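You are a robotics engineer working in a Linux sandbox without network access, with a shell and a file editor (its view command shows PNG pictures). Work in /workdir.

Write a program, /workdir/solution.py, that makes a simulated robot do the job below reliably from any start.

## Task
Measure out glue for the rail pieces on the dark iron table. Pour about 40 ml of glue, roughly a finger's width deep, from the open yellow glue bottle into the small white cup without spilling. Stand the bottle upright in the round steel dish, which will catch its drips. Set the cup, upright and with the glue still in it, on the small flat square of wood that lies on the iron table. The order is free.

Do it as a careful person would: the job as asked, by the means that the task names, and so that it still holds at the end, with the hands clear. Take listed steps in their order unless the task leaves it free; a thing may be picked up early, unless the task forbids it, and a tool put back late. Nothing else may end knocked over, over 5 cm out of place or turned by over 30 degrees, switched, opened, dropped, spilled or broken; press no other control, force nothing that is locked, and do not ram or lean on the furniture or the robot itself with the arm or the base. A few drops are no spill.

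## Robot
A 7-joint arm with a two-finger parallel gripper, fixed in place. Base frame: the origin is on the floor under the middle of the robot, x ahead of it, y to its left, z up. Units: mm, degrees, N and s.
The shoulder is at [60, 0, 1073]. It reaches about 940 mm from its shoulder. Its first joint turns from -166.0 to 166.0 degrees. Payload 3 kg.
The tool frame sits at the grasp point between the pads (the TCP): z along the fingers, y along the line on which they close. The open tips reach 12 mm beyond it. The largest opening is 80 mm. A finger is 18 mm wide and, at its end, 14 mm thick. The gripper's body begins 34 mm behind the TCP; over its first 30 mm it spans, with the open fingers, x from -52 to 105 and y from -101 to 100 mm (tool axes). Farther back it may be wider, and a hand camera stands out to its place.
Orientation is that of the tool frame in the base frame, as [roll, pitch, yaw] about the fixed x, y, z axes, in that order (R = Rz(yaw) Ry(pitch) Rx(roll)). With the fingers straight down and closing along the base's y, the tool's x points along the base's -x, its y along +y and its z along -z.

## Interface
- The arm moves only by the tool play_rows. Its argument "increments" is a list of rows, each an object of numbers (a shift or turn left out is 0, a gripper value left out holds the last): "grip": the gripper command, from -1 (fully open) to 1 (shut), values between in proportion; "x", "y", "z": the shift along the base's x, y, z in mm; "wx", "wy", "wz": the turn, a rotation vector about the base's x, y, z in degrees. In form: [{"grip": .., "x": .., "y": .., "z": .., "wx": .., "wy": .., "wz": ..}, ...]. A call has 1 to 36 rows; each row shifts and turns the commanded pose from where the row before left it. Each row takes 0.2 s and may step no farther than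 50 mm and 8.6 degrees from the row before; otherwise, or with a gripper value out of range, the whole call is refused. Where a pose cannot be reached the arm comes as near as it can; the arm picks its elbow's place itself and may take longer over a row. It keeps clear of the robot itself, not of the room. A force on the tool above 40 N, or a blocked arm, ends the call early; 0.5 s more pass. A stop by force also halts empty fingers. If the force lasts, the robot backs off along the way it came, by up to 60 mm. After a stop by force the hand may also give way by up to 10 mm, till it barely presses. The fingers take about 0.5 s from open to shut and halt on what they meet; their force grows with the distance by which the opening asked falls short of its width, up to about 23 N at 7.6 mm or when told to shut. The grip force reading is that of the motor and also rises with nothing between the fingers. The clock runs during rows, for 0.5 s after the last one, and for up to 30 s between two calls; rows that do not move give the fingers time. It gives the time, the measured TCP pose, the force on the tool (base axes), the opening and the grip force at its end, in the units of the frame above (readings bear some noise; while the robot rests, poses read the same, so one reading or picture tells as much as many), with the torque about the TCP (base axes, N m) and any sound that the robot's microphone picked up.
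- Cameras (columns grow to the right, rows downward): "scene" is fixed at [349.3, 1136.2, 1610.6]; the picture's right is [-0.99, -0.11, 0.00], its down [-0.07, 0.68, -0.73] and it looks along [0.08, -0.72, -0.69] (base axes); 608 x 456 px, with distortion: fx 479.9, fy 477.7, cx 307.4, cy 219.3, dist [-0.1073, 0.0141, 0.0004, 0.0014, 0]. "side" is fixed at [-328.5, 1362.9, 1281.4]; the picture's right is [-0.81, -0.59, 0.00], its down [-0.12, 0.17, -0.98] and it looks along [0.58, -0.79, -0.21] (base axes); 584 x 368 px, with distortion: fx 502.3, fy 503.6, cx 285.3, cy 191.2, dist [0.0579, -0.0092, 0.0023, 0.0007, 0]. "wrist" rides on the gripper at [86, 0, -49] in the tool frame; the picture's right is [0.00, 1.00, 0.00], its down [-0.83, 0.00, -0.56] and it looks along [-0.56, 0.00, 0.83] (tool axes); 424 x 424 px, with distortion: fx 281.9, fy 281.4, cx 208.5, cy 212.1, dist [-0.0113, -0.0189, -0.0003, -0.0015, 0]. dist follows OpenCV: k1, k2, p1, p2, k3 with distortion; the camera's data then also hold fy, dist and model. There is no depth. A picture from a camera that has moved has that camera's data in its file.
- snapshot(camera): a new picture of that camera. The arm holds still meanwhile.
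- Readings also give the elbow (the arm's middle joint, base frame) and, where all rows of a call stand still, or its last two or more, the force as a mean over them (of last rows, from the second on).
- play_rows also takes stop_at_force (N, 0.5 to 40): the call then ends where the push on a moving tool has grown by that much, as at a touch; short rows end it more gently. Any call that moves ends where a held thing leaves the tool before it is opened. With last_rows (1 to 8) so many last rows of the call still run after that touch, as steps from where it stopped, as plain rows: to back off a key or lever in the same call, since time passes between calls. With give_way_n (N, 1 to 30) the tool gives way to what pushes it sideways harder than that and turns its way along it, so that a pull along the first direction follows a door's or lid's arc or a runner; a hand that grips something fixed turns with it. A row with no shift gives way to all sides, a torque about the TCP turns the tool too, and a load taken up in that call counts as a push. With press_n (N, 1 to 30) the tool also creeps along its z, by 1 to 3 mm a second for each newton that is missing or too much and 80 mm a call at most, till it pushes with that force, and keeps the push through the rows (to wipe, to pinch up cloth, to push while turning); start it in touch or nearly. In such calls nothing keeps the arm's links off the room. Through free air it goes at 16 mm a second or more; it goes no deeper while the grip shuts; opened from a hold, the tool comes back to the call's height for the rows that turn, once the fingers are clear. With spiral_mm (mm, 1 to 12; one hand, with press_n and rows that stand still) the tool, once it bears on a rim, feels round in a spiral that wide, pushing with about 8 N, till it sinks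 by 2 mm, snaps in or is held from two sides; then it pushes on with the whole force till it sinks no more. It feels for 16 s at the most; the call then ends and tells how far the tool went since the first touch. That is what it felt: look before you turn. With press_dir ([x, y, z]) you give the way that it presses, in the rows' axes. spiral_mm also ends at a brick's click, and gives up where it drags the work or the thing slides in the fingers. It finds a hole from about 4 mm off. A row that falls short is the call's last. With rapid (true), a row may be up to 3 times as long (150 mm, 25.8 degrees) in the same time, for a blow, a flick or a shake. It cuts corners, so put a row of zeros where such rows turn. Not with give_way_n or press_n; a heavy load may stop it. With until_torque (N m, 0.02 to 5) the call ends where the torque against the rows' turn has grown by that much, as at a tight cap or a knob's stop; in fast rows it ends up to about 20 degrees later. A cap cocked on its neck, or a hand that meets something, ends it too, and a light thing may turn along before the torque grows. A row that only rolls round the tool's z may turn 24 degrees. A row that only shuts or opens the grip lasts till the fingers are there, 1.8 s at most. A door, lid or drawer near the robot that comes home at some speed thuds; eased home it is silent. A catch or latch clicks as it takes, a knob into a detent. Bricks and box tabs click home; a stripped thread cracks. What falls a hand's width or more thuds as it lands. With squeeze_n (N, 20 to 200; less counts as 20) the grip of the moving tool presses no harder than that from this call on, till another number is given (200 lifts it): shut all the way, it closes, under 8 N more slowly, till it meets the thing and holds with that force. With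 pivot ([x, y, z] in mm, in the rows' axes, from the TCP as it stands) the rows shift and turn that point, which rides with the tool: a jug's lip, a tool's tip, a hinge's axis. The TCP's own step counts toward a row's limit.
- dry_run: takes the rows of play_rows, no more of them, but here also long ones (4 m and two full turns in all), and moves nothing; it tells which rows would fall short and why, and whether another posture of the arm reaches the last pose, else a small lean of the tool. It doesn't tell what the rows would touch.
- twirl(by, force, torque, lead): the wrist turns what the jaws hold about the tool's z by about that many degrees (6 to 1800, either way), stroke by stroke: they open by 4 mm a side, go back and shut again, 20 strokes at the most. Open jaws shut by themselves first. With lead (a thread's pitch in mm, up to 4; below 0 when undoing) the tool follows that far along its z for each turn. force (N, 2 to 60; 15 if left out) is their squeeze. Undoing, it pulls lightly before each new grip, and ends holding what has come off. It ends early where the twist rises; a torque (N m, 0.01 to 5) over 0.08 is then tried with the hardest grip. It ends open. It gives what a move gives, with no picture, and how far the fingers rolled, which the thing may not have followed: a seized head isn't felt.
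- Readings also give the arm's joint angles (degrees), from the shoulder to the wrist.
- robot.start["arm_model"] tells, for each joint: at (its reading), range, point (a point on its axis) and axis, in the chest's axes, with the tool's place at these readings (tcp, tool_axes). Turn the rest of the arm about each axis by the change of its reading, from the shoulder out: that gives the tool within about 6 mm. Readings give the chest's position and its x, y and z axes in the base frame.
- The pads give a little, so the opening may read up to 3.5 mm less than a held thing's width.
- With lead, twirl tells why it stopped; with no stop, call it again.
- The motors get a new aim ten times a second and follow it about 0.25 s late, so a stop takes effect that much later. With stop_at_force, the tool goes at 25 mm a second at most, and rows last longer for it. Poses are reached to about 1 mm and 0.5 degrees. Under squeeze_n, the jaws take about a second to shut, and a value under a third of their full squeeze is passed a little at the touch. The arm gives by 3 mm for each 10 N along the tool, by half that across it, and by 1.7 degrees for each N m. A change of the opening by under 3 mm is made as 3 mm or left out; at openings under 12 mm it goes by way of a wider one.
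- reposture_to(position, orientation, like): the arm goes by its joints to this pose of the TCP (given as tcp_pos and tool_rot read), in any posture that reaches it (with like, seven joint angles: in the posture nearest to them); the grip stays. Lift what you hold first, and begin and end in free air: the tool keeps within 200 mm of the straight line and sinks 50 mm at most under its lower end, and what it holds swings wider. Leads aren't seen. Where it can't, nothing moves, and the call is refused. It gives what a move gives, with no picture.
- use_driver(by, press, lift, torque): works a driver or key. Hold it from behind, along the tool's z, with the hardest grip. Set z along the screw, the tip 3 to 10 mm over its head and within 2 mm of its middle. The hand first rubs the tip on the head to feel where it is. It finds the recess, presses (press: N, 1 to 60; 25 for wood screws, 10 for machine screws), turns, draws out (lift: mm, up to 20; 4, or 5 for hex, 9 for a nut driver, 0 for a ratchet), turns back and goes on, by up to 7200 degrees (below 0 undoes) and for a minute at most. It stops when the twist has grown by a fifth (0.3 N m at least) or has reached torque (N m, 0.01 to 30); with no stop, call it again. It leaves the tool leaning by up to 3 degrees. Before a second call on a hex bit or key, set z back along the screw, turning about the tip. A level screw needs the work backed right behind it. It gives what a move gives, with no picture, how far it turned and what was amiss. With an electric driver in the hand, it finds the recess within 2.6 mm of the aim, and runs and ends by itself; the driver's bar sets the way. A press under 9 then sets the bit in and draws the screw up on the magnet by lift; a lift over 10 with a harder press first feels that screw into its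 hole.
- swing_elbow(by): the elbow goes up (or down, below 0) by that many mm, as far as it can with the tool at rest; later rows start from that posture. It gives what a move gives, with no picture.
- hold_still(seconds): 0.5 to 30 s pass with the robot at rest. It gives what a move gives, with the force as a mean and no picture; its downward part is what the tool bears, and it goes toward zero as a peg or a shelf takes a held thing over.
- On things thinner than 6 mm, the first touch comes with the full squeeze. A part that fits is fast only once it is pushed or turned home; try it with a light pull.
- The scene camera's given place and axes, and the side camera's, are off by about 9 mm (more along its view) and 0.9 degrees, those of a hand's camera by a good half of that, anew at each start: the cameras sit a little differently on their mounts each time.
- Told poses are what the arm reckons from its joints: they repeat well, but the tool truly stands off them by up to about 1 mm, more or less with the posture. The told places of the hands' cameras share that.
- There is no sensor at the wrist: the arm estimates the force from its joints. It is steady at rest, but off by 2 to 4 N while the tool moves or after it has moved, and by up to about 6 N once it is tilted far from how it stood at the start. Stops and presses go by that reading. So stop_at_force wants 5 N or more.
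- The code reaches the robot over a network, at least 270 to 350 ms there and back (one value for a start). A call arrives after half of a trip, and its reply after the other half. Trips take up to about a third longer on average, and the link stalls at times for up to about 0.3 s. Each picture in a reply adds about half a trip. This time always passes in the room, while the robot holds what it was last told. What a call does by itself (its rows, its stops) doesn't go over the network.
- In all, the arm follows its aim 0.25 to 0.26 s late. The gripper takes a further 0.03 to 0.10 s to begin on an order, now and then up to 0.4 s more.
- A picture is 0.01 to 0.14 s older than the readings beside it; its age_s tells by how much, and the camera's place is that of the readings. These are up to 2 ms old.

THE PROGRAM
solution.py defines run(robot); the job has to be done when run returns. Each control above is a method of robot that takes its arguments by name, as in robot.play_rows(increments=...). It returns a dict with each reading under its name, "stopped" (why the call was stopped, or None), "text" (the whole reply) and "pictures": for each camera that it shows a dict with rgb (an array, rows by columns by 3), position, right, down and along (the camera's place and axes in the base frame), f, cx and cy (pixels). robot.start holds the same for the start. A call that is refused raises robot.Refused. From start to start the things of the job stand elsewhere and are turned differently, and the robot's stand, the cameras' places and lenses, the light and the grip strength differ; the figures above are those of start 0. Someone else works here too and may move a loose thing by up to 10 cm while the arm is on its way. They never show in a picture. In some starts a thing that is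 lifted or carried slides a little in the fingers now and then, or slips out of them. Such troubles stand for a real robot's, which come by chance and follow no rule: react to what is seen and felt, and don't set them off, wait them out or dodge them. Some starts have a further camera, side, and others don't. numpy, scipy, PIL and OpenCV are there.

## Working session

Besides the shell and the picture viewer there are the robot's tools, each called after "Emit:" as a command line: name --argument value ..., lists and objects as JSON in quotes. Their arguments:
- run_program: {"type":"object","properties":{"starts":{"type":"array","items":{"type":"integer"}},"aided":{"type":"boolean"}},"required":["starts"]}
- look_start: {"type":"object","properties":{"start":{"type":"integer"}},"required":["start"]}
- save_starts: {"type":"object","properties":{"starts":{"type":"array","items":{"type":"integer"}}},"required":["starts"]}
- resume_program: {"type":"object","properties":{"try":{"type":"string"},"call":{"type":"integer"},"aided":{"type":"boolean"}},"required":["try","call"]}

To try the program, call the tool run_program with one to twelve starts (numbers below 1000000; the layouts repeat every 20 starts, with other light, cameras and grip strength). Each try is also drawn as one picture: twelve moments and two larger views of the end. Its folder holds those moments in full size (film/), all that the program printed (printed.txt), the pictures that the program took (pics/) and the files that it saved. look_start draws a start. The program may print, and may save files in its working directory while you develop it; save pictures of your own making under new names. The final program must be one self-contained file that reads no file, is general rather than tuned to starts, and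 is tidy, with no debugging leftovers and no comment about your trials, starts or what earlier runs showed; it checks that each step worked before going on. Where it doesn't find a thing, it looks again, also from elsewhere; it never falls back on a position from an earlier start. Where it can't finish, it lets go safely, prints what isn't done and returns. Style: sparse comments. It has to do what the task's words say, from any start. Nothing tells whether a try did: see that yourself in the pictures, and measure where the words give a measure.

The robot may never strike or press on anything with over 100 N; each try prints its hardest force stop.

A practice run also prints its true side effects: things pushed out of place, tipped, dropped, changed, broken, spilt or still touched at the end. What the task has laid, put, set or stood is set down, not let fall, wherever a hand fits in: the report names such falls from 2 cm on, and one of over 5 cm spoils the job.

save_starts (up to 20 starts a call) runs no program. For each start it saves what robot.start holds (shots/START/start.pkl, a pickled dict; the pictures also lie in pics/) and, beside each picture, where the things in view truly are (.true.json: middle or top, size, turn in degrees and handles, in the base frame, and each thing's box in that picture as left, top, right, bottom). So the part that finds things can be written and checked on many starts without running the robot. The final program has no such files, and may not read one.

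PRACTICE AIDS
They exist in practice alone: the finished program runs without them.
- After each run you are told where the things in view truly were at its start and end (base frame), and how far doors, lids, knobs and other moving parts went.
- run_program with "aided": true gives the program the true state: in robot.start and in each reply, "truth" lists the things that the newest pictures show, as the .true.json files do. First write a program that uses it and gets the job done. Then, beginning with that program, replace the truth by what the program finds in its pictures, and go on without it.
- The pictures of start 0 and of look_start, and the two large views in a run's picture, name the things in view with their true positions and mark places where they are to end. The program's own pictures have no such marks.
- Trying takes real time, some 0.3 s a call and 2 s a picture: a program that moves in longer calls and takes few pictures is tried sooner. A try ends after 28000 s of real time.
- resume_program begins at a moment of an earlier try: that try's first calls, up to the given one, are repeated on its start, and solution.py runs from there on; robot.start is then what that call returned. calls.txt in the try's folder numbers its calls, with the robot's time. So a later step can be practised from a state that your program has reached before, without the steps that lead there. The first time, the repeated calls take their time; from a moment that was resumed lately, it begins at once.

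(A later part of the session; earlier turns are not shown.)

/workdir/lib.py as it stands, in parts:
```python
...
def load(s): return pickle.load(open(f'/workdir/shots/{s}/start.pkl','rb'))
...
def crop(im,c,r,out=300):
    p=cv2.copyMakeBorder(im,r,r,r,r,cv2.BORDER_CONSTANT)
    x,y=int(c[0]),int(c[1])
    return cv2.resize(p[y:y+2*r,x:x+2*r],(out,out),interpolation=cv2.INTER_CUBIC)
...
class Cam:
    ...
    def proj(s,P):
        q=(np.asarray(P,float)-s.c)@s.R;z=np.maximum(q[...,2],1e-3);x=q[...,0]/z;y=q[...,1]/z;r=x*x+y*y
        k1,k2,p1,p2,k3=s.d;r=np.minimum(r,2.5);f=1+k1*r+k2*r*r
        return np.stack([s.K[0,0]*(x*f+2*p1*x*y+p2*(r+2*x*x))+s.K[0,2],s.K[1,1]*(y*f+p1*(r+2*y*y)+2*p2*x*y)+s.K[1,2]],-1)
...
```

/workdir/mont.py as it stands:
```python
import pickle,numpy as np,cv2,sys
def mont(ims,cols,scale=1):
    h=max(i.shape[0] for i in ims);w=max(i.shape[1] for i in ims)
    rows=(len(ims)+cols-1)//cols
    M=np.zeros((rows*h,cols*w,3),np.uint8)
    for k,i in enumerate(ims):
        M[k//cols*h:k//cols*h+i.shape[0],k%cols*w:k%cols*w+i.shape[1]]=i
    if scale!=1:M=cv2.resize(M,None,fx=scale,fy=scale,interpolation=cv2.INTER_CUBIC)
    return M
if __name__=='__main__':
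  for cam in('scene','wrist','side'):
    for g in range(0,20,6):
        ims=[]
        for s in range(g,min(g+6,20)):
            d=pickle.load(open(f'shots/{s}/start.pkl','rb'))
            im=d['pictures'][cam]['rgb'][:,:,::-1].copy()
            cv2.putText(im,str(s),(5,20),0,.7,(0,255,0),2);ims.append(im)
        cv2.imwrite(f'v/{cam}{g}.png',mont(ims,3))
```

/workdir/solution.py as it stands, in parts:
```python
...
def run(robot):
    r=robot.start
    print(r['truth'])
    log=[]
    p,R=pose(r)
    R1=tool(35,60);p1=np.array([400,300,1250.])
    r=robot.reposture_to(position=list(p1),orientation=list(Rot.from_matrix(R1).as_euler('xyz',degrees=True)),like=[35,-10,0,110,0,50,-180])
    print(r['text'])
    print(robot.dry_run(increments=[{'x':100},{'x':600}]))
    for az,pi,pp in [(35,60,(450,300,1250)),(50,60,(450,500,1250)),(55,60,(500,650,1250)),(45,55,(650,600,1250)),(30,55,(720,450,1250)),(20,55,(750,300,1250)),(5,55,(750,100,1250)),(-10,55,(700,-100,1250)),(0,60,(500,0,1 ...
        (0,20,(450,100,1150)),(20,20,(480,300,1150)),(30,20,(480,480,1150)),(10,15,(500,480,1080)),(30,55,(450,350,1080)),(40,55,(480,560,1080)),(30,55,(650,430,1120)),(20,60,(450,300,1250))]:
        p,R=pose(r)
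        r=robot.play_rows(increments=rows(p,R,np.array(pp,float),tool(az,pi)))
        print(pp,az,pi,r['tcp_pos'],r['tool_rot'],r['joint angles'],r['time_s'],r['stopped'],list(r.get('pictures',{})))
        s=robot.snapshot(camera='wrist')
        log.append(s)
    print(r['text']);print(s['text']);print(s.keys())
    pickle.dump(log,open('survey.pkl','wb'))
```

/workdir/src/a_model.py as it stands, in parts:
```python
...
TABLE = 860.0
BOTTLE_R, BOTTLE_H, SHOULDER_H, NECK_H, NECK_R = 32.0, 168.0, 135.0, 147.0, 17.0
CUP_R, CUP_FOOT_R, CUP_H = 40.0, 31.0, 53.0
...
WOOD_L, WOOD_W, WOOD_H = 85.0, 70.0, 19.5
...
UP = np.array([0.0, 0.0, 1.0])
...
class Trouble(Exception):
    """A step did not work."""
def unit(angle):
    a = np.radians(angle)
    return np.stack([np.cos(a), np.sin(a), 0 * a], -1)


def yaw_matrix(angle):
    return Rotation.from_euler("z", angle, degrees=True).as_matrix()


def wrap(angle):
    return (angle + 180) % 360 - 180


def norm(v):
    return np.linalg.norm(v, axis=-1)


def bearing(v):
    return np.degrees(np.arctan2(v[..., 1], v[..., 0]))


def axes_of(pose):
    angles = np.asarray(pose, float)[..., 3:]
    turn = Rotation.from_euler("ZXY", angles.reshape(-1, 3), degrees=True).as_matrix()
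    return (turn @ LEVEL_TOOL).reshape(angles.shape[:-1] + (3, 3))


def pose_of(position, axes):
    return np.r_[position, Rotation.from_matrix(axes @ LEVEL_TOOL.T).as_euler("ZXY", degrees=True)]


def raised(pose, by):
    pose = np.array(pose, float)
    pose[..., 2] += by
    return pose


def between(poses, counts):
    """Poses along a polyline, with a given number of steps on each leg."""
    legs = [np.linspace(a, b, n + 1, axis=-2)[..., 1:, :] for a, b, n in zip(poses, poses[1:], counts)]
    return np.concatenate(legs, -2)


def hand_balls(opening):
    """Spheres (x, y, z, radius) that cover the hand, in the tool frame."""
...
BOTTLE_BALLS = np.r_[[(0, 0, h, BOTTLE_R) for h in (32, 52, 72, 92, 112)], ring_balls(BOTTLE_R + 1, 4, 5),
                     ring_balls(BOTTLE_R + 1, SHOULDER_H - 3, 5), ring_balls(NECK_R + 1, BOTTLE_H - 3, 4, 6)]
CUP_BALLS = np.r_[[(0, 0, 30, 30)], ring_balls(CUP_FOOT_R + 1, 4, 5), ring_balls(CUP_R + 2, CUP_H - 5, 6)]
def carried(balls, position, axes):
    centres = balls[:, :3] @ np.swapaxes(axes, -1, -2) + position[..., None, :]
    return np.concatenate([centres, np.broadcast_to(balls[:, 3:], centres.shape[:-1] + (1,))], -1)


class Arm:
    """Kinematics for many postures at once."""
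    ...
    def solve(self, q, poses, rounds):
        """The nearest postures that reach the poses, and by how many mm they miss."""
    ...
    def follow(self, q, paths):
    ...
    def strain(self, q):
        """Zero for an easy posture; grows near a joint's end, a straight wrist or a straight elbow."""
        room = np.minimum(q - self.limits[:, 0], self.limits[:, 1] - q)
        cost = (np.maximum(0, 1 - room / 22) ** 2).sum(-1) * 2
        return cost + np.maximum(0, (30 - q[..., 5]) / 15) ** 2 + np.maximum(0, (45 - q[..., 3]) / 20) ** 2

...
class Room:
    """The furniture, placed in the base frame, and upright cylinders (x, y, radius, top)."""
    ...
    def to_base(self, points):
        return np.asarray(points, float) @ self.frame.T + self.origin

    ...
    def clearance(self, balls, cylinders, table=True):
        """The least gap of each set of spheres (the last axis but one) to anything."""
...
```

View /workdir/v/a.png

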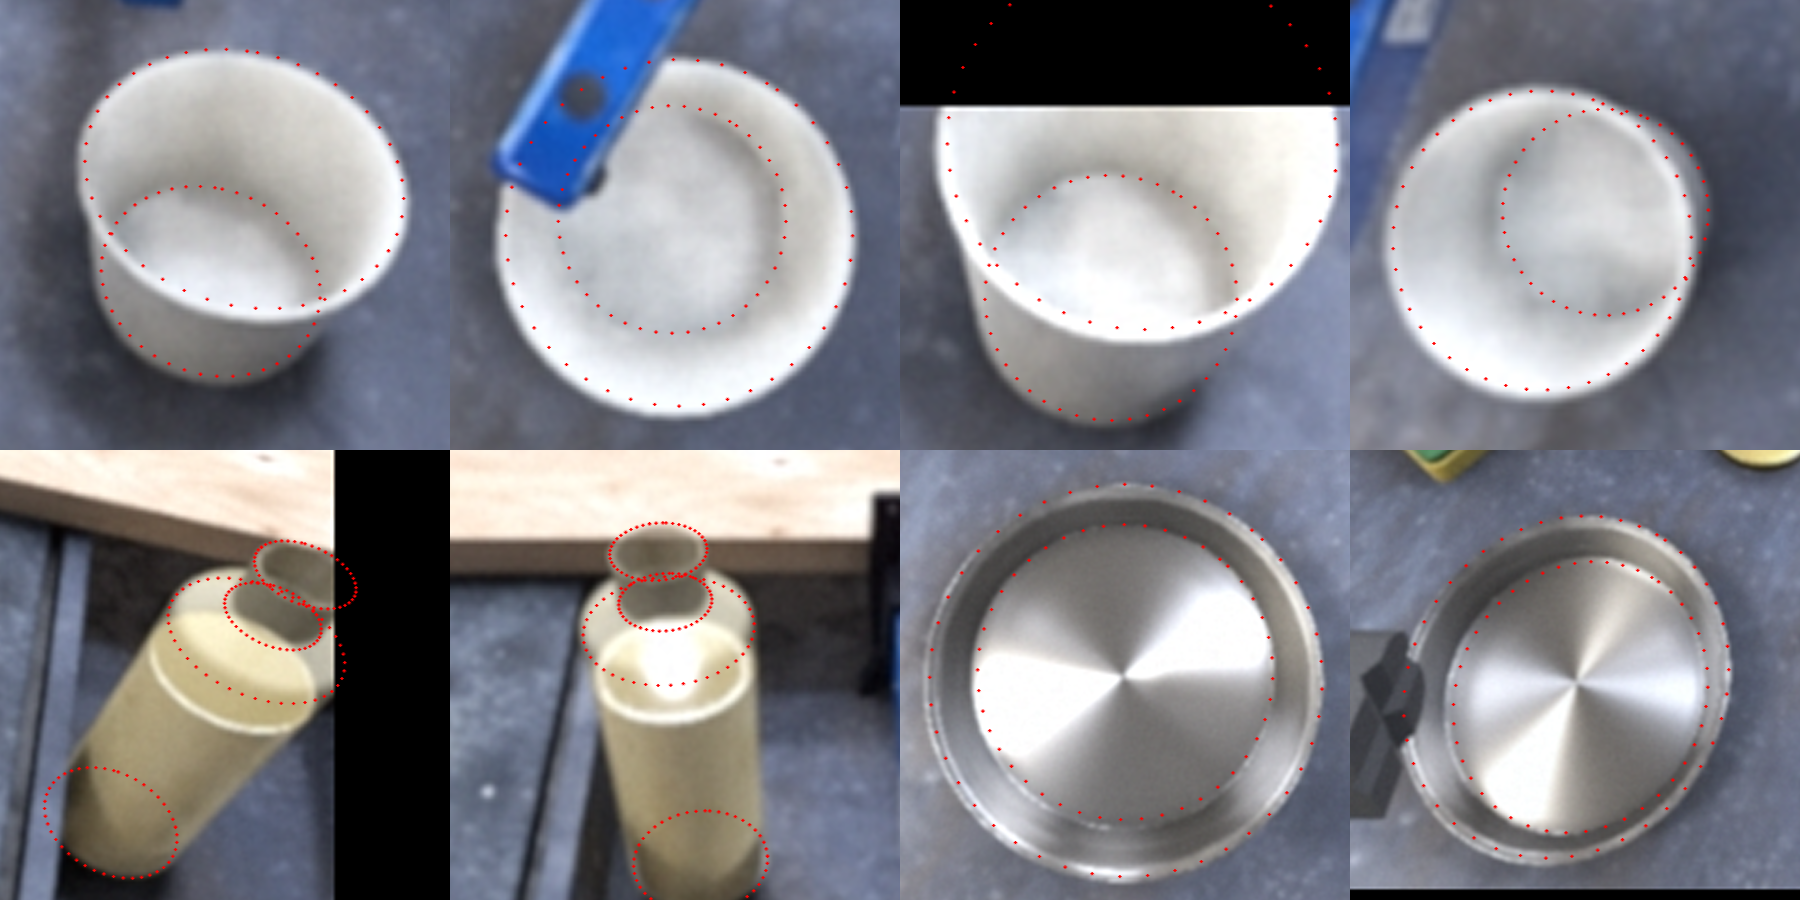

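```bash
cd /workdir; sed -i 's/^CUP_R, CUP_FOOT_R, CUP_H = .*/CUP_R, CUP_FOOT_R, CUP_H = 41.0, 32.0, 52.5/; s/^DISH_R, DISH_H, DISH_FLOOR = .*/DISH_R, DISH_H, DISH_FLOOR = 75.0, 41.5, 2.0/; s/32.0, 168.0, 135.0, 147.0, 17.0/32.0, 168.0, 137.0, 148.0, 17.0/' src/a_model.py
cat > src/c_plan.py <<'E'


class Hold:
    """How an upright thing sits in the hand: its foot and its axes in the tool frame."""

    def __init__(self, pose, foot, balls):
        tool = axes_of(pose)
        self.foot = (np.asarray(foot) - pose[:3]) @ tool
        self.axes = tool.T @ yaw_matrix(pose[3])
        self.lean, self.pitch, self.shape = pose[4], pose[5], balls

    @property
    def balls(self):
        return carried(self.shape, self.foot, self.axes)

    def pose_for(self, place, heading, tilt=0.0, point=(0, 0, 0)):
        """The tool pose that brings a point of the thing to a place, tipped forward by tilt."""
        heading, tilt = np.broadcast_arrays(np.asarray(heading, float), np.asarray(tilt, float))
        pose = np.stack([0 * tilt] * 3 + [heading, self.lean + 0 * tilt, self.pitch + tilt], -1)
        pose[..., :3] = place - axes_of(pose) @ (self.foot + self.axes @ point)
        return pose


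def crowding(gap, wanted):
    """The cost of passing something closely; infinite for a touch."""
    return np.where(gap < 2, np.inf, 3 * np.maximum(0, 1 - gap / wanted) ** 2)


class Planner:
    """Chooses among many ways to do a move the one that is clearest of things and of joint limits."""

    LEVELS = (0, 25, 40, 60, 85, 115, 150, 190, 250)

    def __init__(self, arm, room):
        self.arm, self.room = arm, room

    def hand_cost(self, paths, balls, cylinders, wanted=25, table=True):
        gap = self.room.clearance(carried(balls, paths[..., :3], axes_of(paths)), cylinders, table)
        return crowding(gap.min(-1), wanted)

    def arm_cost(self, q, paths, cylinders):
        postures, miss = self.arm.follow(q, paths)
        gap = self.room.clearance(self.arm.balls(postures), cylinders).min(-1)
        cost = crowding(gap - 5, 35) + self.arm.strain(postures).max(-1)
        return np.where(miss > 4, np.inf, cost), postures

    def routes(self, start, q, goals, opening, cylinders, hold=None, over=()):
        """For each goal the cost, the corners and the last posture of the best way up, across and down.

        A held thing has to keep clear of the cylinders, and on its way across also of those in over.
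        """
        ends = np.repeat(goals[:, None], 2, 1)
        turn = wrap(goals[:, 3] - start[3])
        ends[:, 0, 3], ends[:, 1, 3] = start[3] + turn, start[3] + turn - np.copysign(360, turn)
        ends = ends.reshape(-1, 6)
        hand = hand_balls(opening)
        best, ways = np.full(len(ends), np.inf), np.zeros((len(ends), 4, 6))
        for level in self.LEVELS:
            corners = np.stack(np.broadcast_arrays(start, start, ends, ends), 1)
            corners[:, 1:3, 2] = np.maximum(corners[:, 1:3, 2], np.minimum(start[2], ends[:, 2:3]) + level)
            todo = np.flatnonzero((best > level / 200) & (np.abs(ends[:, 3] - start[3]) < 260))
            if not len(todo):
                break
            paths = between(list(corners[todo].swapaxes(0, 1)), (5, 20, 5))
            cost = level / 200 + self.hand_cost(paths, hand, [*cylinders, *over])
            cost += self.hand_cost(paths[:, 4:25], hand, [*cylinders, *over], 30)
            if hold is not None:
                cost += self.hand_cost(paths, hold.balls, cylinders, 10, table=False)
                cost += self.hand_cost(paths[:, 4:25], hold.balls, [*cylinders, *over], 22)
            better = cost < best[todo]
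            best[todo[better]], ways[todo[better]] = cost[better], corners[todo[better]]
        last = np.zeros((len(ends), 7))
        good = np.flatnonzero(np.isfinite(best))
        if len(good):
            cost, postures = self.arm_cost(q, between(list(ways[good].swapaxes(0, 1)), (3, 24, 3)),
                                           [*cylinders, *over])
            best[good] += cost + np.abs(ends[good, 3] - start[3]) / 400
            last[good] = postures[:, -1]
        pick = 2 * np.arange(len(goals)) + best.reshape(-1, 2).argmin(1)
        return best[pick], ways[pick], last[pick]
E
cat > src/d_move.py <<'E'


class Mover:
    """Sends moves to the robot and keeps its latest readings."""

    def __init__(self, robot):
        self.robot, self.heading = robot, 0.0
        self.note(robot.start)

    def note(self, reply):
        self.reply, self.width = reply, reply["width"]
        self.q = np.array(reply["joint angles"], float)
        self.axes = Rotation.from_euler("xyz", reply["tool_rot"], degrees=True).as_matrix()
        self.pose = pose_of(reply["tcp_pos"], self.axes)
        self.time = reply["time_s"]
        return reply

    def play(self, poses, grip=None, **options):
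        """One row for each pose. Tells whether all rows ran."""
        for first in range(0, len(poses), 36):
            chunk = np.array(poses[first:first + 36])
            places = np.r_[self.pose[None, :3], chunk[:, :3]]
            turns = Rotation.from_matrix(np.r_[self.axes[None], axes_of(chunk)])
            steps = np.c_[np.diff(places, axis=0), (turns[1:] * turns[:-1].inv()).as_rotvec(degrees=True)]
            rows = [dict(zip(("x", "y", "z", "wx", "wy", "wz"), map(float, step))) for step in steps]
            if grip is not None:
                rows[0]["grip"] = grip
            if self.note(self.robot.play_rows(increments=rows, **options))["stopped"]:
                return False
        return True

    def eased(self, corners, step, turn):
        """Poses through the corners, slowing down at each of them."""
        corners = np.array(corners, float).reshape(-1, 6)
        corners[:, 3] += 360 * np.round((self.pose[3] - corners[0, 3]) / 360)
        poses = []
        for a, b in zip([self.pose, *corners], corners):
            length = max(norm(b[:3] - a[:3]) / step, np.abs(b[3:] - a[3:]).sum() / turn)
            if length > 0.15 or (b is corners[-1] and not poses):
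                count = int(np.ceil(length + 1.4))
                weights = np.minimum(1, 0.3 + 0.5 * np.minimum(np.arange(count), np.arange(count)[::-1]))
                weights = np.r_[weights, np.ones(max(0, int(np.ceil(length - weights.sum()))))]
                weights = np.r_[np.sort(weights)[::2], np.sort(weights)[1::2][::-1]]
                poses += [a + (b - a) * t for t in np.cumsum(weights) / weights.sum()]
        return poses or [corners[-1]]

    def go(self, corners, step=42.0, turn=7.5, **options):
        poses = self.eased(corners, step, turn)
        if not self.play(poses, **options):
            raise Trouble(f"a move was stopped: {self.reply['stopped']}")
        if norm(self.pose[:3] - poses[-1][:3]) > 10:
            raise Trouble("a move fell short")

    def set_opening(self, opening):
        self.note(self.robot.play_rows(increments=[{"grip": 1 - opening / 40}]))

    def wait(self, seconds):
        self.note(self.robot.hold_still(seconds=seconds))

    def reposture(self, pose, like):
        rotation = Rotation.from_matrix(axes_of(pose)).as_euler("xyz", degrees=True)
        self.note(self.robot.reposture_to(position=pose[:3].tolist(), orientation=rotation.tolist(),
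                                          like=like.tolist()))
E
cat > src/e_grasp.py <<'E'


GRIP_PITCH, GRIP_BACK = 10.0, 4.0
LIP = np.array([NECK_R, 0, BOTTLE_H])
TILTS = np.arange(30.0, 106.0, 5.0)


def cup_grips(cup):
    """Poses that pinch the cup's wall, one finger inside."""
    depth, taper = 11.0, np.degrees(np.arctan2(CUP_R - 1.5 - CUP_FOOT_R, CUP_H))
    radius = CUP_R - 2.5 - depth * np.tan(np.radians(taper))
    return np.array([[*(cup + radius * unit(heading + 90.0 * side) + (CUP_H - depth) * UP),
                      heading, -side * taper, pitch]
                     for heading in np.arange(0, 360, 15.0) for side in (-1, 1) for pitch in (85, 70, 55)])


def bottle_grips(bottle, headings):
    return np.array([[*(bottle - GRIP_BACK * unit(heading) + height * UP), heading, 0, GRIP_PITCH]
                     for heading in headings for height in (104.0, 112.0, 120.0)])


def backed(poses, back, up=0.0):
    poses = raised(poses, up)
    poses[..., :3] -= back * axes_of(poses)[..., 2]
    return poses


def pour_arcs(planner, hold, cup, headings, cylinders):
    """For each heading the tool poses at TILTS, with the lip as low over the cup as it can safely be."""
    lips = cup + CUP_H * UP - 6 * unit(headings)[:, None]
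    arcs = hold.pose_for(lips, headings[:, None], TILTS, LIP)
    balls = np.r_[hold.balls, hand_balls(2 * BOTTLE_R)]
    heights = np.full(arcs.shape[:2], 230.0)
    for height in range(220, 20, -6):
        trial = raised(arcs, height)
        gap = planner.room.clearance(carried(balls, trial[..., :3], axes_of(trial)), cylinders)
        heights[(gap > 12) & (heights < height + 11)] = height
    heights = np.maximum.accumulate(heights[:, ::-1], 1)[:, ::-1]
    return raised(arcs, heights), heights
E
cat > exp1.py <<'E'

import pickle
def run(robot):
    np.set_printoptions(precision=1,suppress=True,linewidth=150)
    T={t['name']:np.array([*t['centre'][:2],TABLE]) for t in robot.start['truth']}
    bottle,cup,dish,wood=[T[k] for k in('glue bottle','glue cup','steel parts dish','rail offcut')]
    arm=Arm(robot.start);room=Room([320,256],0);P=Planner(arm,room);M=Mover(robot)
    clutter=[(*room.to_base([350,-83,0])[:2],20,915),(*room.to_base([460,322,0])[:2],38,946)]
    cB=(*bottle[:2],33,1028);cD=(*dish[:2],76,902);cW=(*wood[:2],50,880);cC=(*cup[:2],42,913)
    log=[]
    def snap(tag,cams=('wrist',)):
        for c in cams:
            s=robot.snapshot(camera=c);log.append((tag,c,s['pictures'][c],M.reply))
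        pickle.dump(log,open('log.pkl','wb'))
        print(tag,M.time,M.pose,M.q,M.width,M.reply['grasp_force'],M.reply['contact_force'],M.reply['torque'])
    G=cup_grips(cup);pre=backed(G,70)
    c=P.hand_cost(between([pre,G],[5]),hand_balls(40),[cB,cD,cW]+clutter)+np.abs(G[:,5]-85)/60
    k=np.argsort(c)[:40];G,pre,c=G[k],pre[k],c[k]
    c2,ways,q=P.routes(M.pose,M.q,pre,40,[cB,cD,cW,cC]+clutter)
    i=np.argmin(c+c2);print(c[i],c2[i],G[i],ways[i],q[i])
    M.go(ways[i],grip=0.0);snap('precup')
    M.go(G[i],20);M.set_opening(0);snap('cup')
    H=Hold(M.pose,cup,CUP_BALLS)
    goals=H.pose_for(wood+(WOOD_H+8)*UP,M.pose[3]+np.arange(-180,180,15.))
    c,ways,q=P.routes(M.pose,M.q,goals,4,[cB,cD]+clutter,H,[cW]);i=np.argmin(c);print(c[i],ways[i],q[i])
    M.go(ways[i],25,6);snap('over',('wrist','scene'))
    print(M.play([raised(M.pose,-2*k) for k in range(1,8)],stop_at_force=6),M.reply['stopped']);snap('down')
    M.set_opening(36);M.go(backed(M.pose,60),20);snap('placed')
    cup=wood+WOOD_H*UP;cC=(*cup[:2],42,933);cyl=[cD,cW,cC]+clutter
    G=bottle_grips(bottle,bearing(bottle-arm.shoulder)+np.arange(-70,71,7.));pre=backed(G,80,30);top=raised(pre,130)
    paths=between([G,pre,top],[5,4]);paths=np.concatenate([G[:,None],paths],1)
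    c=P.hand_cost(paths,hand_balls(80),cyl)+(G[:,2]-TABLE-104)/50
    k=np.argsort(c)[:16];k=k[np.isfinite(c[k])]
    b=bearing(bottle-arm.shoulder)
    seeds=np.array([[b-s*e*.6,30,s*e,100,s*120,40,s*50] for s in(-1,1) for e in(-25,0,25,50)],float)
    kk=np.repeat(k,len(seeds));q,miss=arm.solve(np.tile(seeds,(len(k),1)),G[kk],30)
    c2,Q=P.arm_cost(q,paths[kk],cyl);c2+=c[kk]
    for j in np.argsort(c2)[:8]: print(c2[j],c[kk[j]],G[kk[j]],Q[j,0])
    j=np.argmin(c2);i=kk[j]
    M.go(raised(M.pose,1170-M.pose[2]),grip=-1);M.reposture(top[i],Q[j,-1]);print(Q[j,-1]);snap('top')
    M.go(pre[i]);snap('pre');M.go(G[i],20);snap('at');M.set_opening(0);snap('shut')
    H=Hold(M.pose,bottle,BOTTLE_BALLS)
    heads=np.arange(0,360,15.);arcs,hs=pour_arcs(P,H,cup,heads,cyl)
    c,ways,q=P.routes(M.pose,M.q,arcs[:,0],64,cyl,H);c2,Q=P.arm_cost(q,arcs,cyl);c3=c+c2+hs[:,7]/25
    print(np.c_[heads,c,c2,hs[:,7]][np.isfinite(c3)]);i=np.argmin(c3);print(ways[i],q[i],hs[i])
    M.go(ways[i][:2],25,5);snap('lifted')
    M.go(ways[i][1:],25,5);snap('prepour',('wrist','scene','side'))
    pickle.dump(arcs[i],open('arc.pkl','wb'))
    def at(t): return np.array([np.interp(t,TILTS,a) for a in arcs[i].T])
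    M.go([at(t) for t in(40,50)],20,4);snap('t50')
    for t in range(54,76,2):
        M.play([at(t)+[0,0,0,0,0,0]]);M.wait(1);snap(f't{t}',('wrist','scene'))
    for _ in range(3): M.wait(3);snap('w')
    M.go([at(t) for t in(50,30)],20,6);snap('back',('wrist','scene'))
E
cat src/a_model.py src/c_plan.py src/d_move.py src/e_grasp.py exp1.py > solution.py
cat > vol.py <<'E'
import numpy as np
z=np.arange(1.5,168,.25)+.125;r=np.interp(z,[0,137,148,168],[31,31,16,16])
def V(t):
    u=np.clip((16+(168-z)/np.tan(np.radians(t))*-1)/r,-1,1)
    return (r*r*(np.arccos(u)-u*np.sqrt(1-u*u))).sum()*.25/1000
print([(t,round(V(t))) for t in range(40,96,3)]);print([(h,round((np.pi*r*r)[z<h].sum()*.25/1000)) for h in(95,100,110,120,130)])
E
python3 vol.py
```

```text
[(40, 431), (43, 427), (46, 423), (49, 418), (52, 412), (55, 405), (58, 397), (61, 388), (64, 375), (67, 360), (70, 341), (73, 314), (76, 278), (79, 235), (82, 191), (85, 147), (88, 105), (91, 66), (94, 34)]
[(95, 282), (100, 297), (110, 328), (120, 358), (130, 388)]
```

Emit:
run_program --starts '[9]' --aided true

```text
start 9: the program crashed; ended at 35 s after 23 calls; force stops 1, the hardest at 47 N; side effects: glue bottle is still touched; picture: runs/003_start9/film.png
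truly, at the start (base frame, mm): glue bottle middle [812.0, 348.0, 944.0], turned 29.0 degrees; glue cup middle [580.0, 418.0, 886.0], turned -49.0 degrees; steel parts dish middle [426.0, 633.0, 881.0], turned 67.0 degrees; rail offcut middle [391.0, 466.0, 870.0], turned -115.0 degrees; fence lock lever middle [197.0, 256.0, 777.0], turned to -0.0 degrees (shut 0.0, open 75.0)
truly, at the end (base frame, mm): glue bottle middle [793.0, 346.0, 948.0], turned 36.0 degrees; glue cup middle [390.0, 468.0, 906.0], turned -50.0 degrees; steel parts dish middle [426.0, 633.0, 881.0], turned 67.0 degrees; rail offcut middle [391.0, 466.0, 870.0], turned -115.0 degrees; fence middle [699.0, 256.0, 891.0], slid to -0.0 (shut -920.0, open 570.0); upper right bar clamp pull pin middle [873.0, 464.0, 934.0], slid to -0.0 (shut 0.0, open 7.0); upper right bar clamp tail stop middle [882.0, 464.0, 986.0], slid to 0.0 (shut -337.0, open 180.0); red nozzle cover middle [670.0, 173.0, 907.0], turned 90.0 degrees; nozzle cap middle [670.0, 173.0, 886.0], turned 90.0 degrees; jar of finishing oil middle [780.0, 575.0, 903.0], turned 90.0 degrees; oil jar lid middle [685.0, 565.0, 865.0], turned 90.0 degrees; middle bar clamp pull pin middle [873.0, 52.0, 964.0], slid to -0.0 (shut 0.0, open 7.0); upper right bar clamp middle [1033.0, 464.0, 990.0], turned -90.0 degrees; middle bar clamp tail stop middle [882.0, 52.0, 912.0], slid to 0.0 (shut -337.0, open 180.0); oil brush middle [745.0, 650.0, 868.0], turned 178.0 degrees; edge guard middle [1146.0, 259.0, 953.0], turned -91.0 degrees
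truly, parts that move: fence lock lever turns from 0 (shut) to 75 (open) degrees: -0 at the start, -0 to -0 on the way, -0 at the end; fence slides from -920 (shut) to 570 (open) mm: -0 at the start, -0 to -0 on the way, -0 at the end; upper right bar clamp pull pin slides from 0 (shut) to 7 (open) mm: -0 at the start, -0 to -0 on the way, -0 at the end; upper right bar clamp tail stop slides from -337 (shut) to 180 (open) mm: 0 at the start, 0 to 0 on the way, 0 at the end; middle bar clamp pull pin slides from 0 (shut) to 7 (open) mm: -0 at the start, -0 to -0 on the way, -0 at the end; middle bar clamp tail stop slides from -337 (shut) to 180 (open) mm: 0 at the start, 0 to 0 on the way, 0 at the end

1.0432320309279906 0.6905993417005987 [808.1 347.2 980.   10.8   0.   10. ] [  22.6   41.9    4.    84.5 -149.1   30.3  -27.5]
1.1204548916277712 0.6905993417005987 [808.1 347.2 980.   10.8   0.   10. ] [   8.5   43.8   22.    86.  -151.3   34.7  -37.2]
1.2583649857148527 1.2434328508555887 [808.  347.7 980.    3.8   0.   10. ] [  10.8   43.7   21.1   86.7 -141.2   40.6  -42.8]
1.2587928701377367 1.2434328508555887 [808.  347.7 980.    3.8   0.   10. ] [  25.1   42.     2.5   85.1 -136.8   34.9  -35.2]
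1.3277632692349717 0.6905993417005987 [808.1 347.2 980.   10.8   0.   10. ] [  36.1   42.9  -13.2   82.8 -147.8   26.   -17.7]
1.3345391994047755 1.0834328508555886 [808.  347.7 972.    3.8   0.   10. ] [  25.2   42.7    2.5   85.  -137.3   35.4  -34.5]
1.3345391994047755 1.0834328508555886 [808.  347.7 972.    3.8   0.   10. ] [  11.    44.4   20.9   86.6 -141.8   41.1  -42.2]
1.3430432401591317 1.2434328508555887 [808.  347.7 980.    3.8   0.   10. ] [  38.6   43.4  -15.3   83.5 -133.1   29.1  -27.7]
[  24.3   16.3    2.   100.1 -135.6   22.1  -40. ]
top 24.9 [ 731.   332.4 1154.    10.7    0.     9.9] [  25.2   16.3    1.   100.1 -135.6   22.1  -39.8] 80.0 0.0 [4.3, 0.6, 1.9] [-0.07, 0.25, -0.14]
pre 27.2 [ 730.5  332.4 1023.4   10.7    0.2    9.9] [  24.9   25.3    3.6  105.2 -148.3   34.7  -25.2] 80.0 0.0 [3.6, 1.9, 1.9] [-0.16, 0.21, -0.3]
at 29.9 [808.  347.1 980.6  11.1   0.1  10.1] [  23.    41.8    3.5   84.4 -149.5   29.9  -26.7] 80.0 0.0 [3.3, 2.3, 1.7] [-0.11, 0.2, -0.17]
shut 32.1 [808.  347.  980.7  11.1  -0.1  10.4] [  23.    41.8    3.4   84.3 -149.1   29.4  -27.3] 61.5 33.7 [3.7, 2.4, 2.5] [-0.13, 0.26, -0.32]
[]
[[0. 0. 0. 0. 0. 0.]
 [0. 0. 0. 0. 0. 0.]
 [0. 0. 0. 0. 0. 0.]
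 [0. 0. 0. 0. 0. 0.]] [0. 0. 0. 0. 0. 0. 0.] [118. 100.  88.  76.  70.  64.  58.  52.  46.  40.  40.  34.  34.  28.  28.  22.]
Traceback (most recent call last):
  File "solution.py", line 431, in run
    M.go(ways[i][:2],25,5);snap('lifted')
    ~~~~^^^^^^^^^^^^^^^^^^
  File "solution.py", line 333, in go
    raise Trouble(f"a move was stopped: {self.reply['stopped']}")
<run_path>.Trouble: a move was stopped: stopped in row 5: the force on the tool passed its limit at 47 N (the readings are from after the stop); the commanded pose is now the measured one
```

```bash
cd /workdir; head -14 runs/003_start9/printed.txt; cat runs/003_start9/calls.txt | tr '\n' ';'; cat > showlog.py <<'E'
from lib import *
import sys
L=pickle.load(open(sys.argv[1]+'/log.pkl','rb'));cams=sys.argv[2].split(',');sl=eval('np.s_['+sys.argv[3]+']') if len(sys.argv)>3 else np.s_[:]
ims=[]
for e in [e for e in L if e[1] in cams][sl]:
    im=e[2]['rgb'][:,:,::-1].copy();cv2.putText(im,e[0],(5,20),0,.7,(0,255,0),2);ims.append(im)
cv2.imwrite('v/a.png',mont(ims,int(sys.argv[4]) if len(sys.argv)>4 else 5,float(sys.argv[5]) if len(sys.argv)>5 else .8))
E
python3 showlog.py runs/003_start9 wrist
```

```text
0.043729174143355296 0.003911504410401289 [580.  454.9 901.5 180.    8.1  85. ] [[ 307.4  312.7 1151.4 -180.     0.    90. ]
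 [ 307.4  312.7 1151.4 -180.     0.    90. ]
 [ 586.1  464.8  970.5 -180.     8.1   85. ]
 [ 586.1  464.8  970.5 -180.     8.1   85. ]] [47.4 39.2 -7.4 74.5  2.  75.6 41. ]
precup 3.0 [ 586.6  464.3  970.1 -179.9    8.3   85. ] [46.  39.3 -5.5 74.4  0.6 75.7 41.5] 39.9 0.1 [0.0, -1.2, 1.9] [0.07, -0.03, 0.0]
cup 6.7 [579.8 455.7 902.9 179.8   8.3  84.9] [47.2 41.2 -7.  81.5  2.  66.9 41.1] 3.6 34.5 [0.0, 1.0, 2.4] [-0.21, 0.03, -0.01]
0.25578512396694214 [[579.8 455.7 902.9 179.8   8.3  84.9]
 [579.8 455.7 942.9 179.8   8.3  84.9]
 [390.8 503.7 942.9 179.8   8.3  84.9]
 [390.8 503.7 930.4 179.8   8.3  84.9]] [ 59.6  23.6  -3.1 105.9   1.1  60.2  56.5]
over 11.3 [390.7 503.6 929.3 179.9   8.1  84.8] [ 58.3  23.6  -1.8 106.1   0.7  59.8  56.7] 3.4 34.3 [0.6, -0.2, 2.4] [-0.07, 0.01, -0.01]
False stopped in row 7: the force on the tool changed by as much as was asked; the commanded pose now lies on the row's line, as far along as the tool got
down 14.5 [391.3 504.5 922.4 179.9   8.5  85. ] [ 58.4  24.4  -1.8 105.9   0.3  59.4  57. ] 3.6 34.2 [0.1, 0.7, 2.9] [-0.15, -0.13, -0.02]
placed 18.0 [396.3 511.3 981.7 180.    7.8  85. ] [ 57.9  21.1  -1.4 101.6   0.5  66.5  56.8] 36.5 0.0 [-0.3, 0.6, 0.3] [-0.09, -0.11, -0.17]
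1 3.0 s play_rows;2 3.3 s snapshot;3 5.5 s play_rows;4 6.7 s play_rows;5 7.0 s snapshot;6 11.3 s play_rows;7 11.6 s snapshot;8 12.1 s snapshot;9 14.5 s play_rows;10 14.8 s snapshot;11 16.2 s play_rows;12 18.0 s play_rows;13 18.3 s snapshot;14 20.8 s play_rows;15 24.9 s reposture_to;16 25.2 s snapshot;17 27.2 s play_rows;18 27.5 s snapshot;19 29.9 s play_rows;20 30.2 s snapshot;21 32.1 s play_rows;22 32.4 s snapshot;23 34.7 s play_rows;
```

View /workdir/v/a.png

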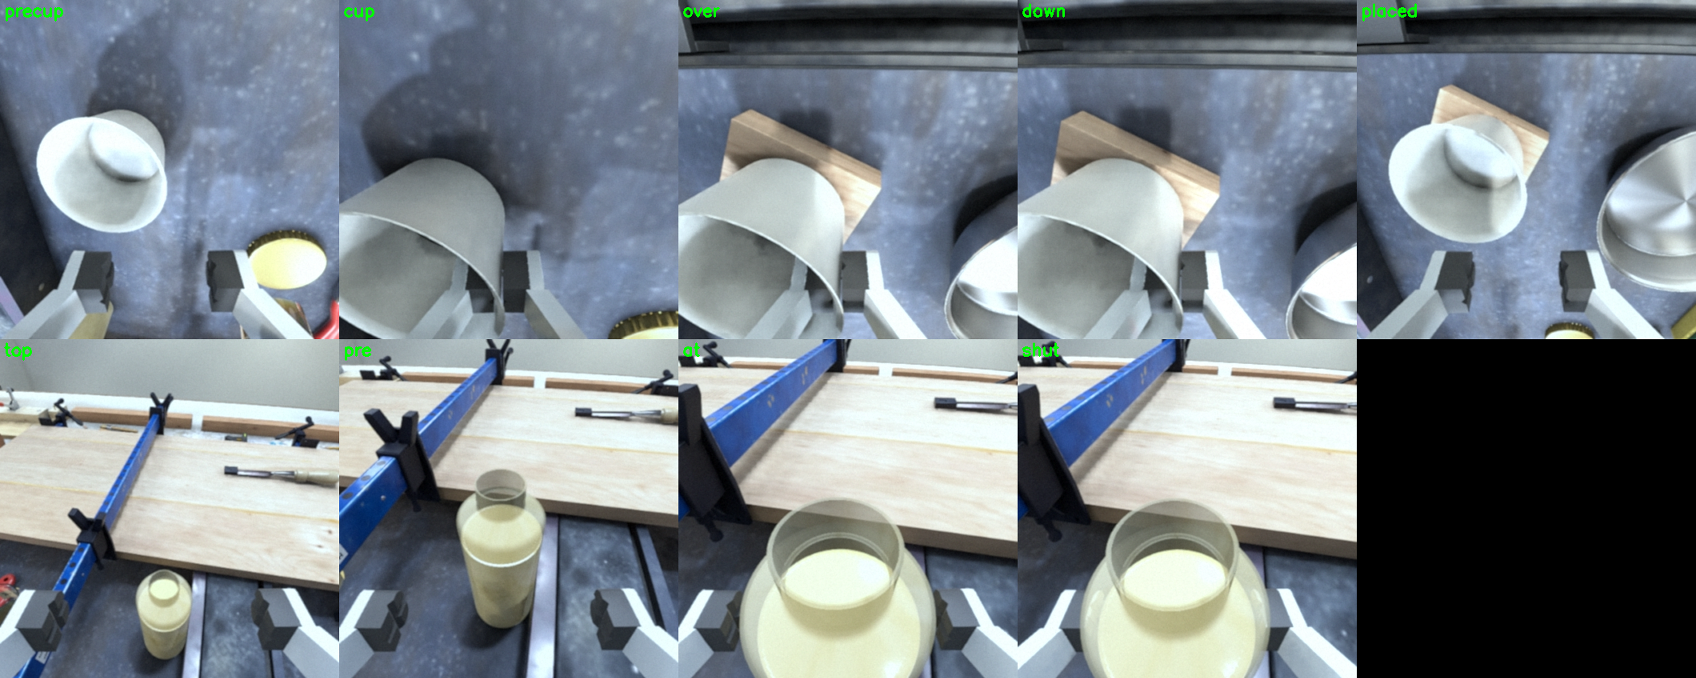

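```bash
cd /workdir; python3 - <<'E'
s=open('src/d_move.py').read()
s=s.replace("""        self.robot, self.heading = robot, 0.0
        self.note(robot.start)
""","""        self.robot = robot
        self.note(robot.start)
        self.aim = self.pose
""")
s=s.replace("""        self.axes = Rotation.from_euler("xyz", reply["tool_rot"], degrees=True).as_matrix()
        self.pose = pose_of(reply["tcp_pos"], self.axes)
        self.time = reply["time_s"]
""","""        self.pose = pose_of(reply["tcp_pos"], Rotation.from_euler("xyz", reply["tool_rot"], degrees=True).as_matrix())
        self.time = reply["time_s"]
        if reply["stopped"]:
            self.aim = self.pose
""")
s=s.replace("""            chunk = np.array(poses[first:first + 36])
            places = np.r_[self.pose[None, :3], chunk[:, :3]]
            turns = Rotation.from_matrix(np.r_[self.axes[None], axes_of(chunk)])
            steps = np.c_[np.diff(places, axis=0), (turns[1:] * turns[:-1].inv()).as_rotvec(degrees=True)]
""","""            chunk = np.array([self.aim, *poses[first:first + 36]])
            turns = Rotation.from_matrix(axes_of(chunk))
            steps = np.c_[np.diff(chunk[:, :3], axis=0), (turns[1:] * turns[:-1].inv()).as_rotvec(degrees=True)]
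""")
s=s.replace("""                rows[0]["grip"] = grip
""","""                rows[0]["grip"] = grip
            self.aim = chunk[-1]
""")
s=s.replace("np.round((self.pose[3] - corners[0, 3]) / 360)","np.round((self.aim[3] - corners[0, 3]) / 360)").replace("zip([self.pose, *corners], corners)","zip([self.aim, *corners], corners)")
s=s.replace("if length > 0.15 or (b is corners[-1] and not poses):","if length > 0.15:")
s=s.replace("""                                          like=like.tolist()))
""","""                                          like=like.tolist()))
        if not self.reply["stopped"]:
            self.aim = pose
""")
open('src/d_move.py','w').write(s)
s=open('src/c_plan.py').read()
s=s.replace("""    def routes(self""","""    def lift_off(self, pose, opening, cylinders, hold):
        \"\"\"A pose just above this one, a little away from whatever stands closest.\"\"\"
        options = np.tile(raised(pose, 12), (9, 1))
        options[1:, :3] += 6 * unit(np.arange(0, 360, 45.0))
        balls = carried(np.r_[hand_balls(opening), hold.balls], options[:, :3], axes_of(options))
        return options[np.minimum(self.room.clearance(balls, cylinders, table=False), 8).argmax()]

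    def routes(self""")
open('src/c_plan.py','w').write(s)
s=open('exp1.py').read()
s=s.replace("    heads=np","    M.go(P.lift_off(M.pose,64,cyl,H),12);snap('off')\n    heads=np").replace("i=np.argmin(c3);","i=np.argmin(c3);assert np.isfinite(c3[i]);")
open('exp1.py','w').write(s)
E
cat src/a_model.py src/c_plan.py src/d_move.py src/e_grasp.py exp1.py > solution.py
```

```text
(no output)
```

Emit:
run_program --starts '[9]' --aided true

```text
start 9: the program ran to its end; ended at 107 s after 85 calls; force stops 0; side effects: glue bottle is still touched; picture: runs/004_start9/film.png
truly, at the start (base frame, mm): glue bottle middle [812.0, 348.0, 944.0], turned 29.0 degrees; glue cup middle [580.0, 418.0, 886.0], turned -49.0 degrees; steel parts dish middle [426.0, 633.0, 881.0], turned 67.0 degrees; rail offcut middle [391.0, 466.0, 870.0], turned -115.0 degrees; fence lock lever middle [197.0, 256.0, 777.0], turned to -0.0 degrees (shut 0.0, open 75.0)
truly, at the end (base frame, mm): glue bottle middle [347.0, 454.0, 980.0], turned 41.0 degrees; glue cup middle [412.0, 474.0, 906.0], turned -47.0 degrees; steel parts dish middle [426.0, 633.0, 881.0], turned 67.0 degrees; rail offcut middle [397.0, 467.0, 870.0], turned -112.0 degrees; oil jar lid middle [685.0, 565.0, 865.0], turned 90.0 degrees; wax sponge middle [600.0, 730.0, 876.0]; fence middle [699.0, 256.0, 891.0], slid to -0.0 (shut -920.0, open 570.0); red nozzle cover middle [670.0, 173.0, 907.0], turned 90.0 degrees
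truly, parts that move: fence lock lever turns from 0 (shut) to 75 (open) degrees: -0 at the start, -0 to -0 on the way, -0 at the end; fence slides from -920 (shut) to 570 (open) mm: -0 at the start, -0 to -0 on the way, -0 at the end; upper right bar clamp pull pin slides from 0 (shut) to 7 (open) mm: -0 at the start, -0 to -0 on the way, -0 at the end; upper right bar clamp tail stop slides from -337 (shut) to 180 (open) mm: 0 at the start, 0 to 0 on the way, 0 at the end; middle bar clamp pull pin slides from 0 (shut) to 7 (open) mm: -0 at the start, -0 to -0 on the way, -0 at the end; middle bar clamp tail stop slides from -337 (shut) to 180 (open) mm: 0 at the start, 0 to 0 on the way, 0 at the end
 -3.3] [-0.18, 0.2, -0.25]
prepour 44.3 [ 345.4  453.5 1019.2   14.8   -0.1   39.9] [ 44.   -5.2  18.5 140.2 -80.1  33.9 -65.6] 61.5 33.9 [1.9, -1.0, -2.0] [-0.01, 0.22, -0.03]
t50 48.4 [338.  452.2 988.   15.    0.1  60. ] [ 44.4  -2.2  15.7 139.9 -47.   28.1 -95.4] 60.7 30.5 [-0.1, 0.6, -2.9] [0.08, -0.1, -0.08]
t54 51.7 [336.8 451.1 986.3  15.    0.3  63.9] [  44.7   -2.1   15.3  139.6  -38.6   28.7 -102.7] 60.7 30.2 [2.0, 0.5, -2.2] [-0.01, 0.06, -0.08]
t56 55.5 [336.5 451.1 986.   15.    0.2  66. ] [  44.9   -1.9   15.2  139.2  -34.3   29.6 -106.6] 60.7 30.5 [1.6, 1.0, -3.6] [-0.14, 0.01, -0.21]
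t58 59.2 [335.7 451.1 985.2  15.    0.   68. ] [  45.1   -1.6   15.1  138.7  -30.6   30.6 -109.8] 60.7 30.5 [0.4, 0.6, -3.1] [-0.12, 0.0, -0.15]
t60 63.0 [336.6 451.3 985.   15.1   0.2  69.9] [  45.2   -1.4   14.9  138.2  -26.9   31.4 -113.1] 60.7 30.4 [0.0, 1.2, -3.2] [-0.22, -0.05, -0.18]
t62 66.7 [335.7 451.6 984.   15.1  -0.1  72.1] [  45.4   -0.9   14.9  137.3  -23.4   33.1 -116.2] 60.7 30.0 [0.1, 0.5, -4.4] [-0.06, 0.0, -0.03]
t64 70.5 [335.8 451.3 983.8  15.    0.   74. ] [  45.4   -0.7   14.8  136.7  -20.1   34.1 -119.1] 60.7 30.1 [-0.3, 1.8, -3.6] [-0.18, -0.01, -0.09]
t66 74.2 [335.3 451.3 982.8  15.1  -0.1  75.8] [  45.4   -0.3   14.8  136.   -17.4   35.5 -121.5] 60.7 30.7 [0.7, 1.0, -2.9] [0.03, 0.0, -0.06]
t68 78.0 [335.8 451.5 982.6  15.1   0.1  78. ] [  45.3    0.1   14.7  135.1  -14.    37.  -124.5] 60.7 30.5 [1.2, 0.4, -1.8] [0.06, 0.05, -0.04]
t70 81.7 [336.  451.2 981.6  15.1   0.2  80.2] [  45.2    0.6   14.6  134.1  -11.1   38.6 -127. ] 60.7 30.2 [1.5, 0.3, -1.5] [-0.02, 0.17, -0.02]
t72 85.5 [336.4 451.3 981.3  15.2   0.   82. ] [  45.     1.2   14.6  133.1   -9.1   40.4 -128.9] 60.7 30.7 [1.3, 0.9, -2.5] [-0.1, 0.16, -0.11]
t74 89.2 [336.4 451.  980.8  15.1   0.2  83.8] [  44.8    1.6   14.5  132.3   -6.8   41.8 -130.9] 60.7 30.4 [0.7, 1.9, -2.2] [-0.15, 0.02, -0.14]
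w 93.9 [336.4 451.  980.8  15.1   0.2  83.8] [  44.8    1.6   14.5  132.3   -6.8   41.8 -130.9] 60.7 30.9 [0.8, 1.7, -2.2] [-0.14, 0.03, -0.13]
w 98.2 [336.4 451.  980.8  15.1   0.2  83.8] [  44.8    1.6   14.5  132.3   -6.8   41.8 -130.9] 60.7 31.2 [0.7, 1.7, -2.2] [-0.14, 0.03, -0.12]
w 102.5 [336.4 451.  980.8  15.1   0.2  83.8] [  44.8    1.6   14.5  132.3   -6.8   41.8 -130.9] 60.7 30.6 [0.6, 1.8, -2.2] [-0.17, 0.02, -0.13]
back 106.1 [ 345.4  453.5 1019.7   14.8   -0.1   40.2] [ 43.   -5.3  19.4 140.2 -79.4  33.5 -66.3] 60.7 30.8 [2.0, -0.2, -2.6] [-0.15, 0.23, -0.11]
```

```bash
cd /workdir; grep -A22 '^shut' runs/004_start9/printed.txt; python3 showlog.py runs/004_start9 wrist 8: 7 .65; cp v/a.png v/b.png; python3 -c "
from lib import *
L=pickle.load(open('runs/004_start9/log.pkl','rb'))
ims=[]
for e in L:
    if e[1]!='wrist' and e[0] in('prepour','t54','t62','t68','t74','back'):
        c=Cam(e[2]);ims.append(crop(c.rgb[:,:,::-1],c.proj([350,455,960]),75,260))
cv2.imwrite('v/a.png',mont(ims,7))"
```

```text
shut 32.2 [808.1 347.1 980.4  10.8   0.1  10. ] [  23.6   41.8    2.8   84.4 -149.1   30.   -26.6] 61.5 34.0 [3.5, 1.4, 1.3] [-0.02, 0.11, -0.18]
off 34.0 [808.1 353.6 992.7  10.8   0.1  10.1] [  24.    41.2    2.7   83.6 -147.1   28.9  -28.5] 61.5 33.6 [4.2, 0.2, -2.8] [-0.02, 0.11, -0.09]
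[[  0.    2.    0.   52. ]
 [ 15.    2.    0.   52. ]
 [ 30.    2.5   1.1  52. ]
 [ 45.    5.8   4.1  52. ]
 [285.    2.2   0.   70. ]
 [300.    2.2   0.   52. ]
 [315.    2.1   0.   52. ]
 [330.    2.1   0.   52. ]
 [345.    2.1   0.   52. ]]
[[ 808.1  353.6  992.7   10.8    0.1   10.1]
 [ 808.1  353.6 1142.7   10.8    0.1   10.1]
 [ 344.7  453.4 1142.7   15.     0.1   40. ]
 [ 344.7  453.4 1019.3   15.     0.1   40. ]] [ 46.1  -5.3  16.4 140.3 -80.3  33.7 -65.5] [118. 100.  88.  76.  70.  64.  58.  52.  46.  40.  40.  34.  34.  28.  28.  22.]
lifted 37.4 [ 808.3  353.3 1143.4   10.9    0.1   10. ] [  24.6   31.7   -0.9   79.2 -129.1   16.4  -46.8] 61.5 33.1 [4.3, 1.4, -3.3] [-0.18, 0.2, -0.25]
prepour 44.3 [ 345.4  453.5 1019.2   14.8   -0.1   39.9] [ 44.   -5.2  18.5 140.2 -80.1  33.9 -65.6] 61.5 33.9 [1.9, -1.0, -2.0] [-0.01, 0.22, -0.03]
t50 48.4 [338.  452.2 988.   15.    0.1  60. ] [ 44.4  -2.2  15.7 139.9 -47.   28.1 -95.4] 60.7 30.5 [-0.1, 0.6, -2.9] [0.08, -0.1, -0.08]
t54 51.7 [336.8 451.1 986.3  15.    0.3  63.9] [  44.7   -2.1   15.3  139.6  -38.6   28.7 -102.7] 60.7 30.2 [2.0, 0.5, -2.2] [-0.01, 0.06, -0.08]
t56 55.5 [336.5 451.1 986.   15.    0.2  66. ] [  44.9   -1.9   15.2  139.2  -34.3   29.6 -106.6] 60.7 30.5 [1.6, 1.0, -3.6] [-0.14, 0.01, -0.21]
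t58 59.2 [335.7 451.1 985.2  15.    0.   68. ] [  45.1   -1.6   15.1  138.7  -30.6   30.6 -109.8] 60.7 30.5 [0.4, 0.6, -3.1] [-0.12, 0.0, -0.15]
t60 63.0 [336.6 451.3 985.   15.1   0.2  69.9] [  45.2   -1.4   14.9  138.2  -26.9   31.4 -113.1] 60.7 30.4 [0.0, 1.2, -3.2] [-0.22, -0.05, -0.18]
t62 66.7 [335.7 451.6 984.   15.1  -0.1  72.1] [  45.4   -0.9   14.9  137.3  -23.4   33.1 -116.2] 60.7 30.0 [0.1, 0.5, -4.4] [-0.06, 0.0, -0.03]
```

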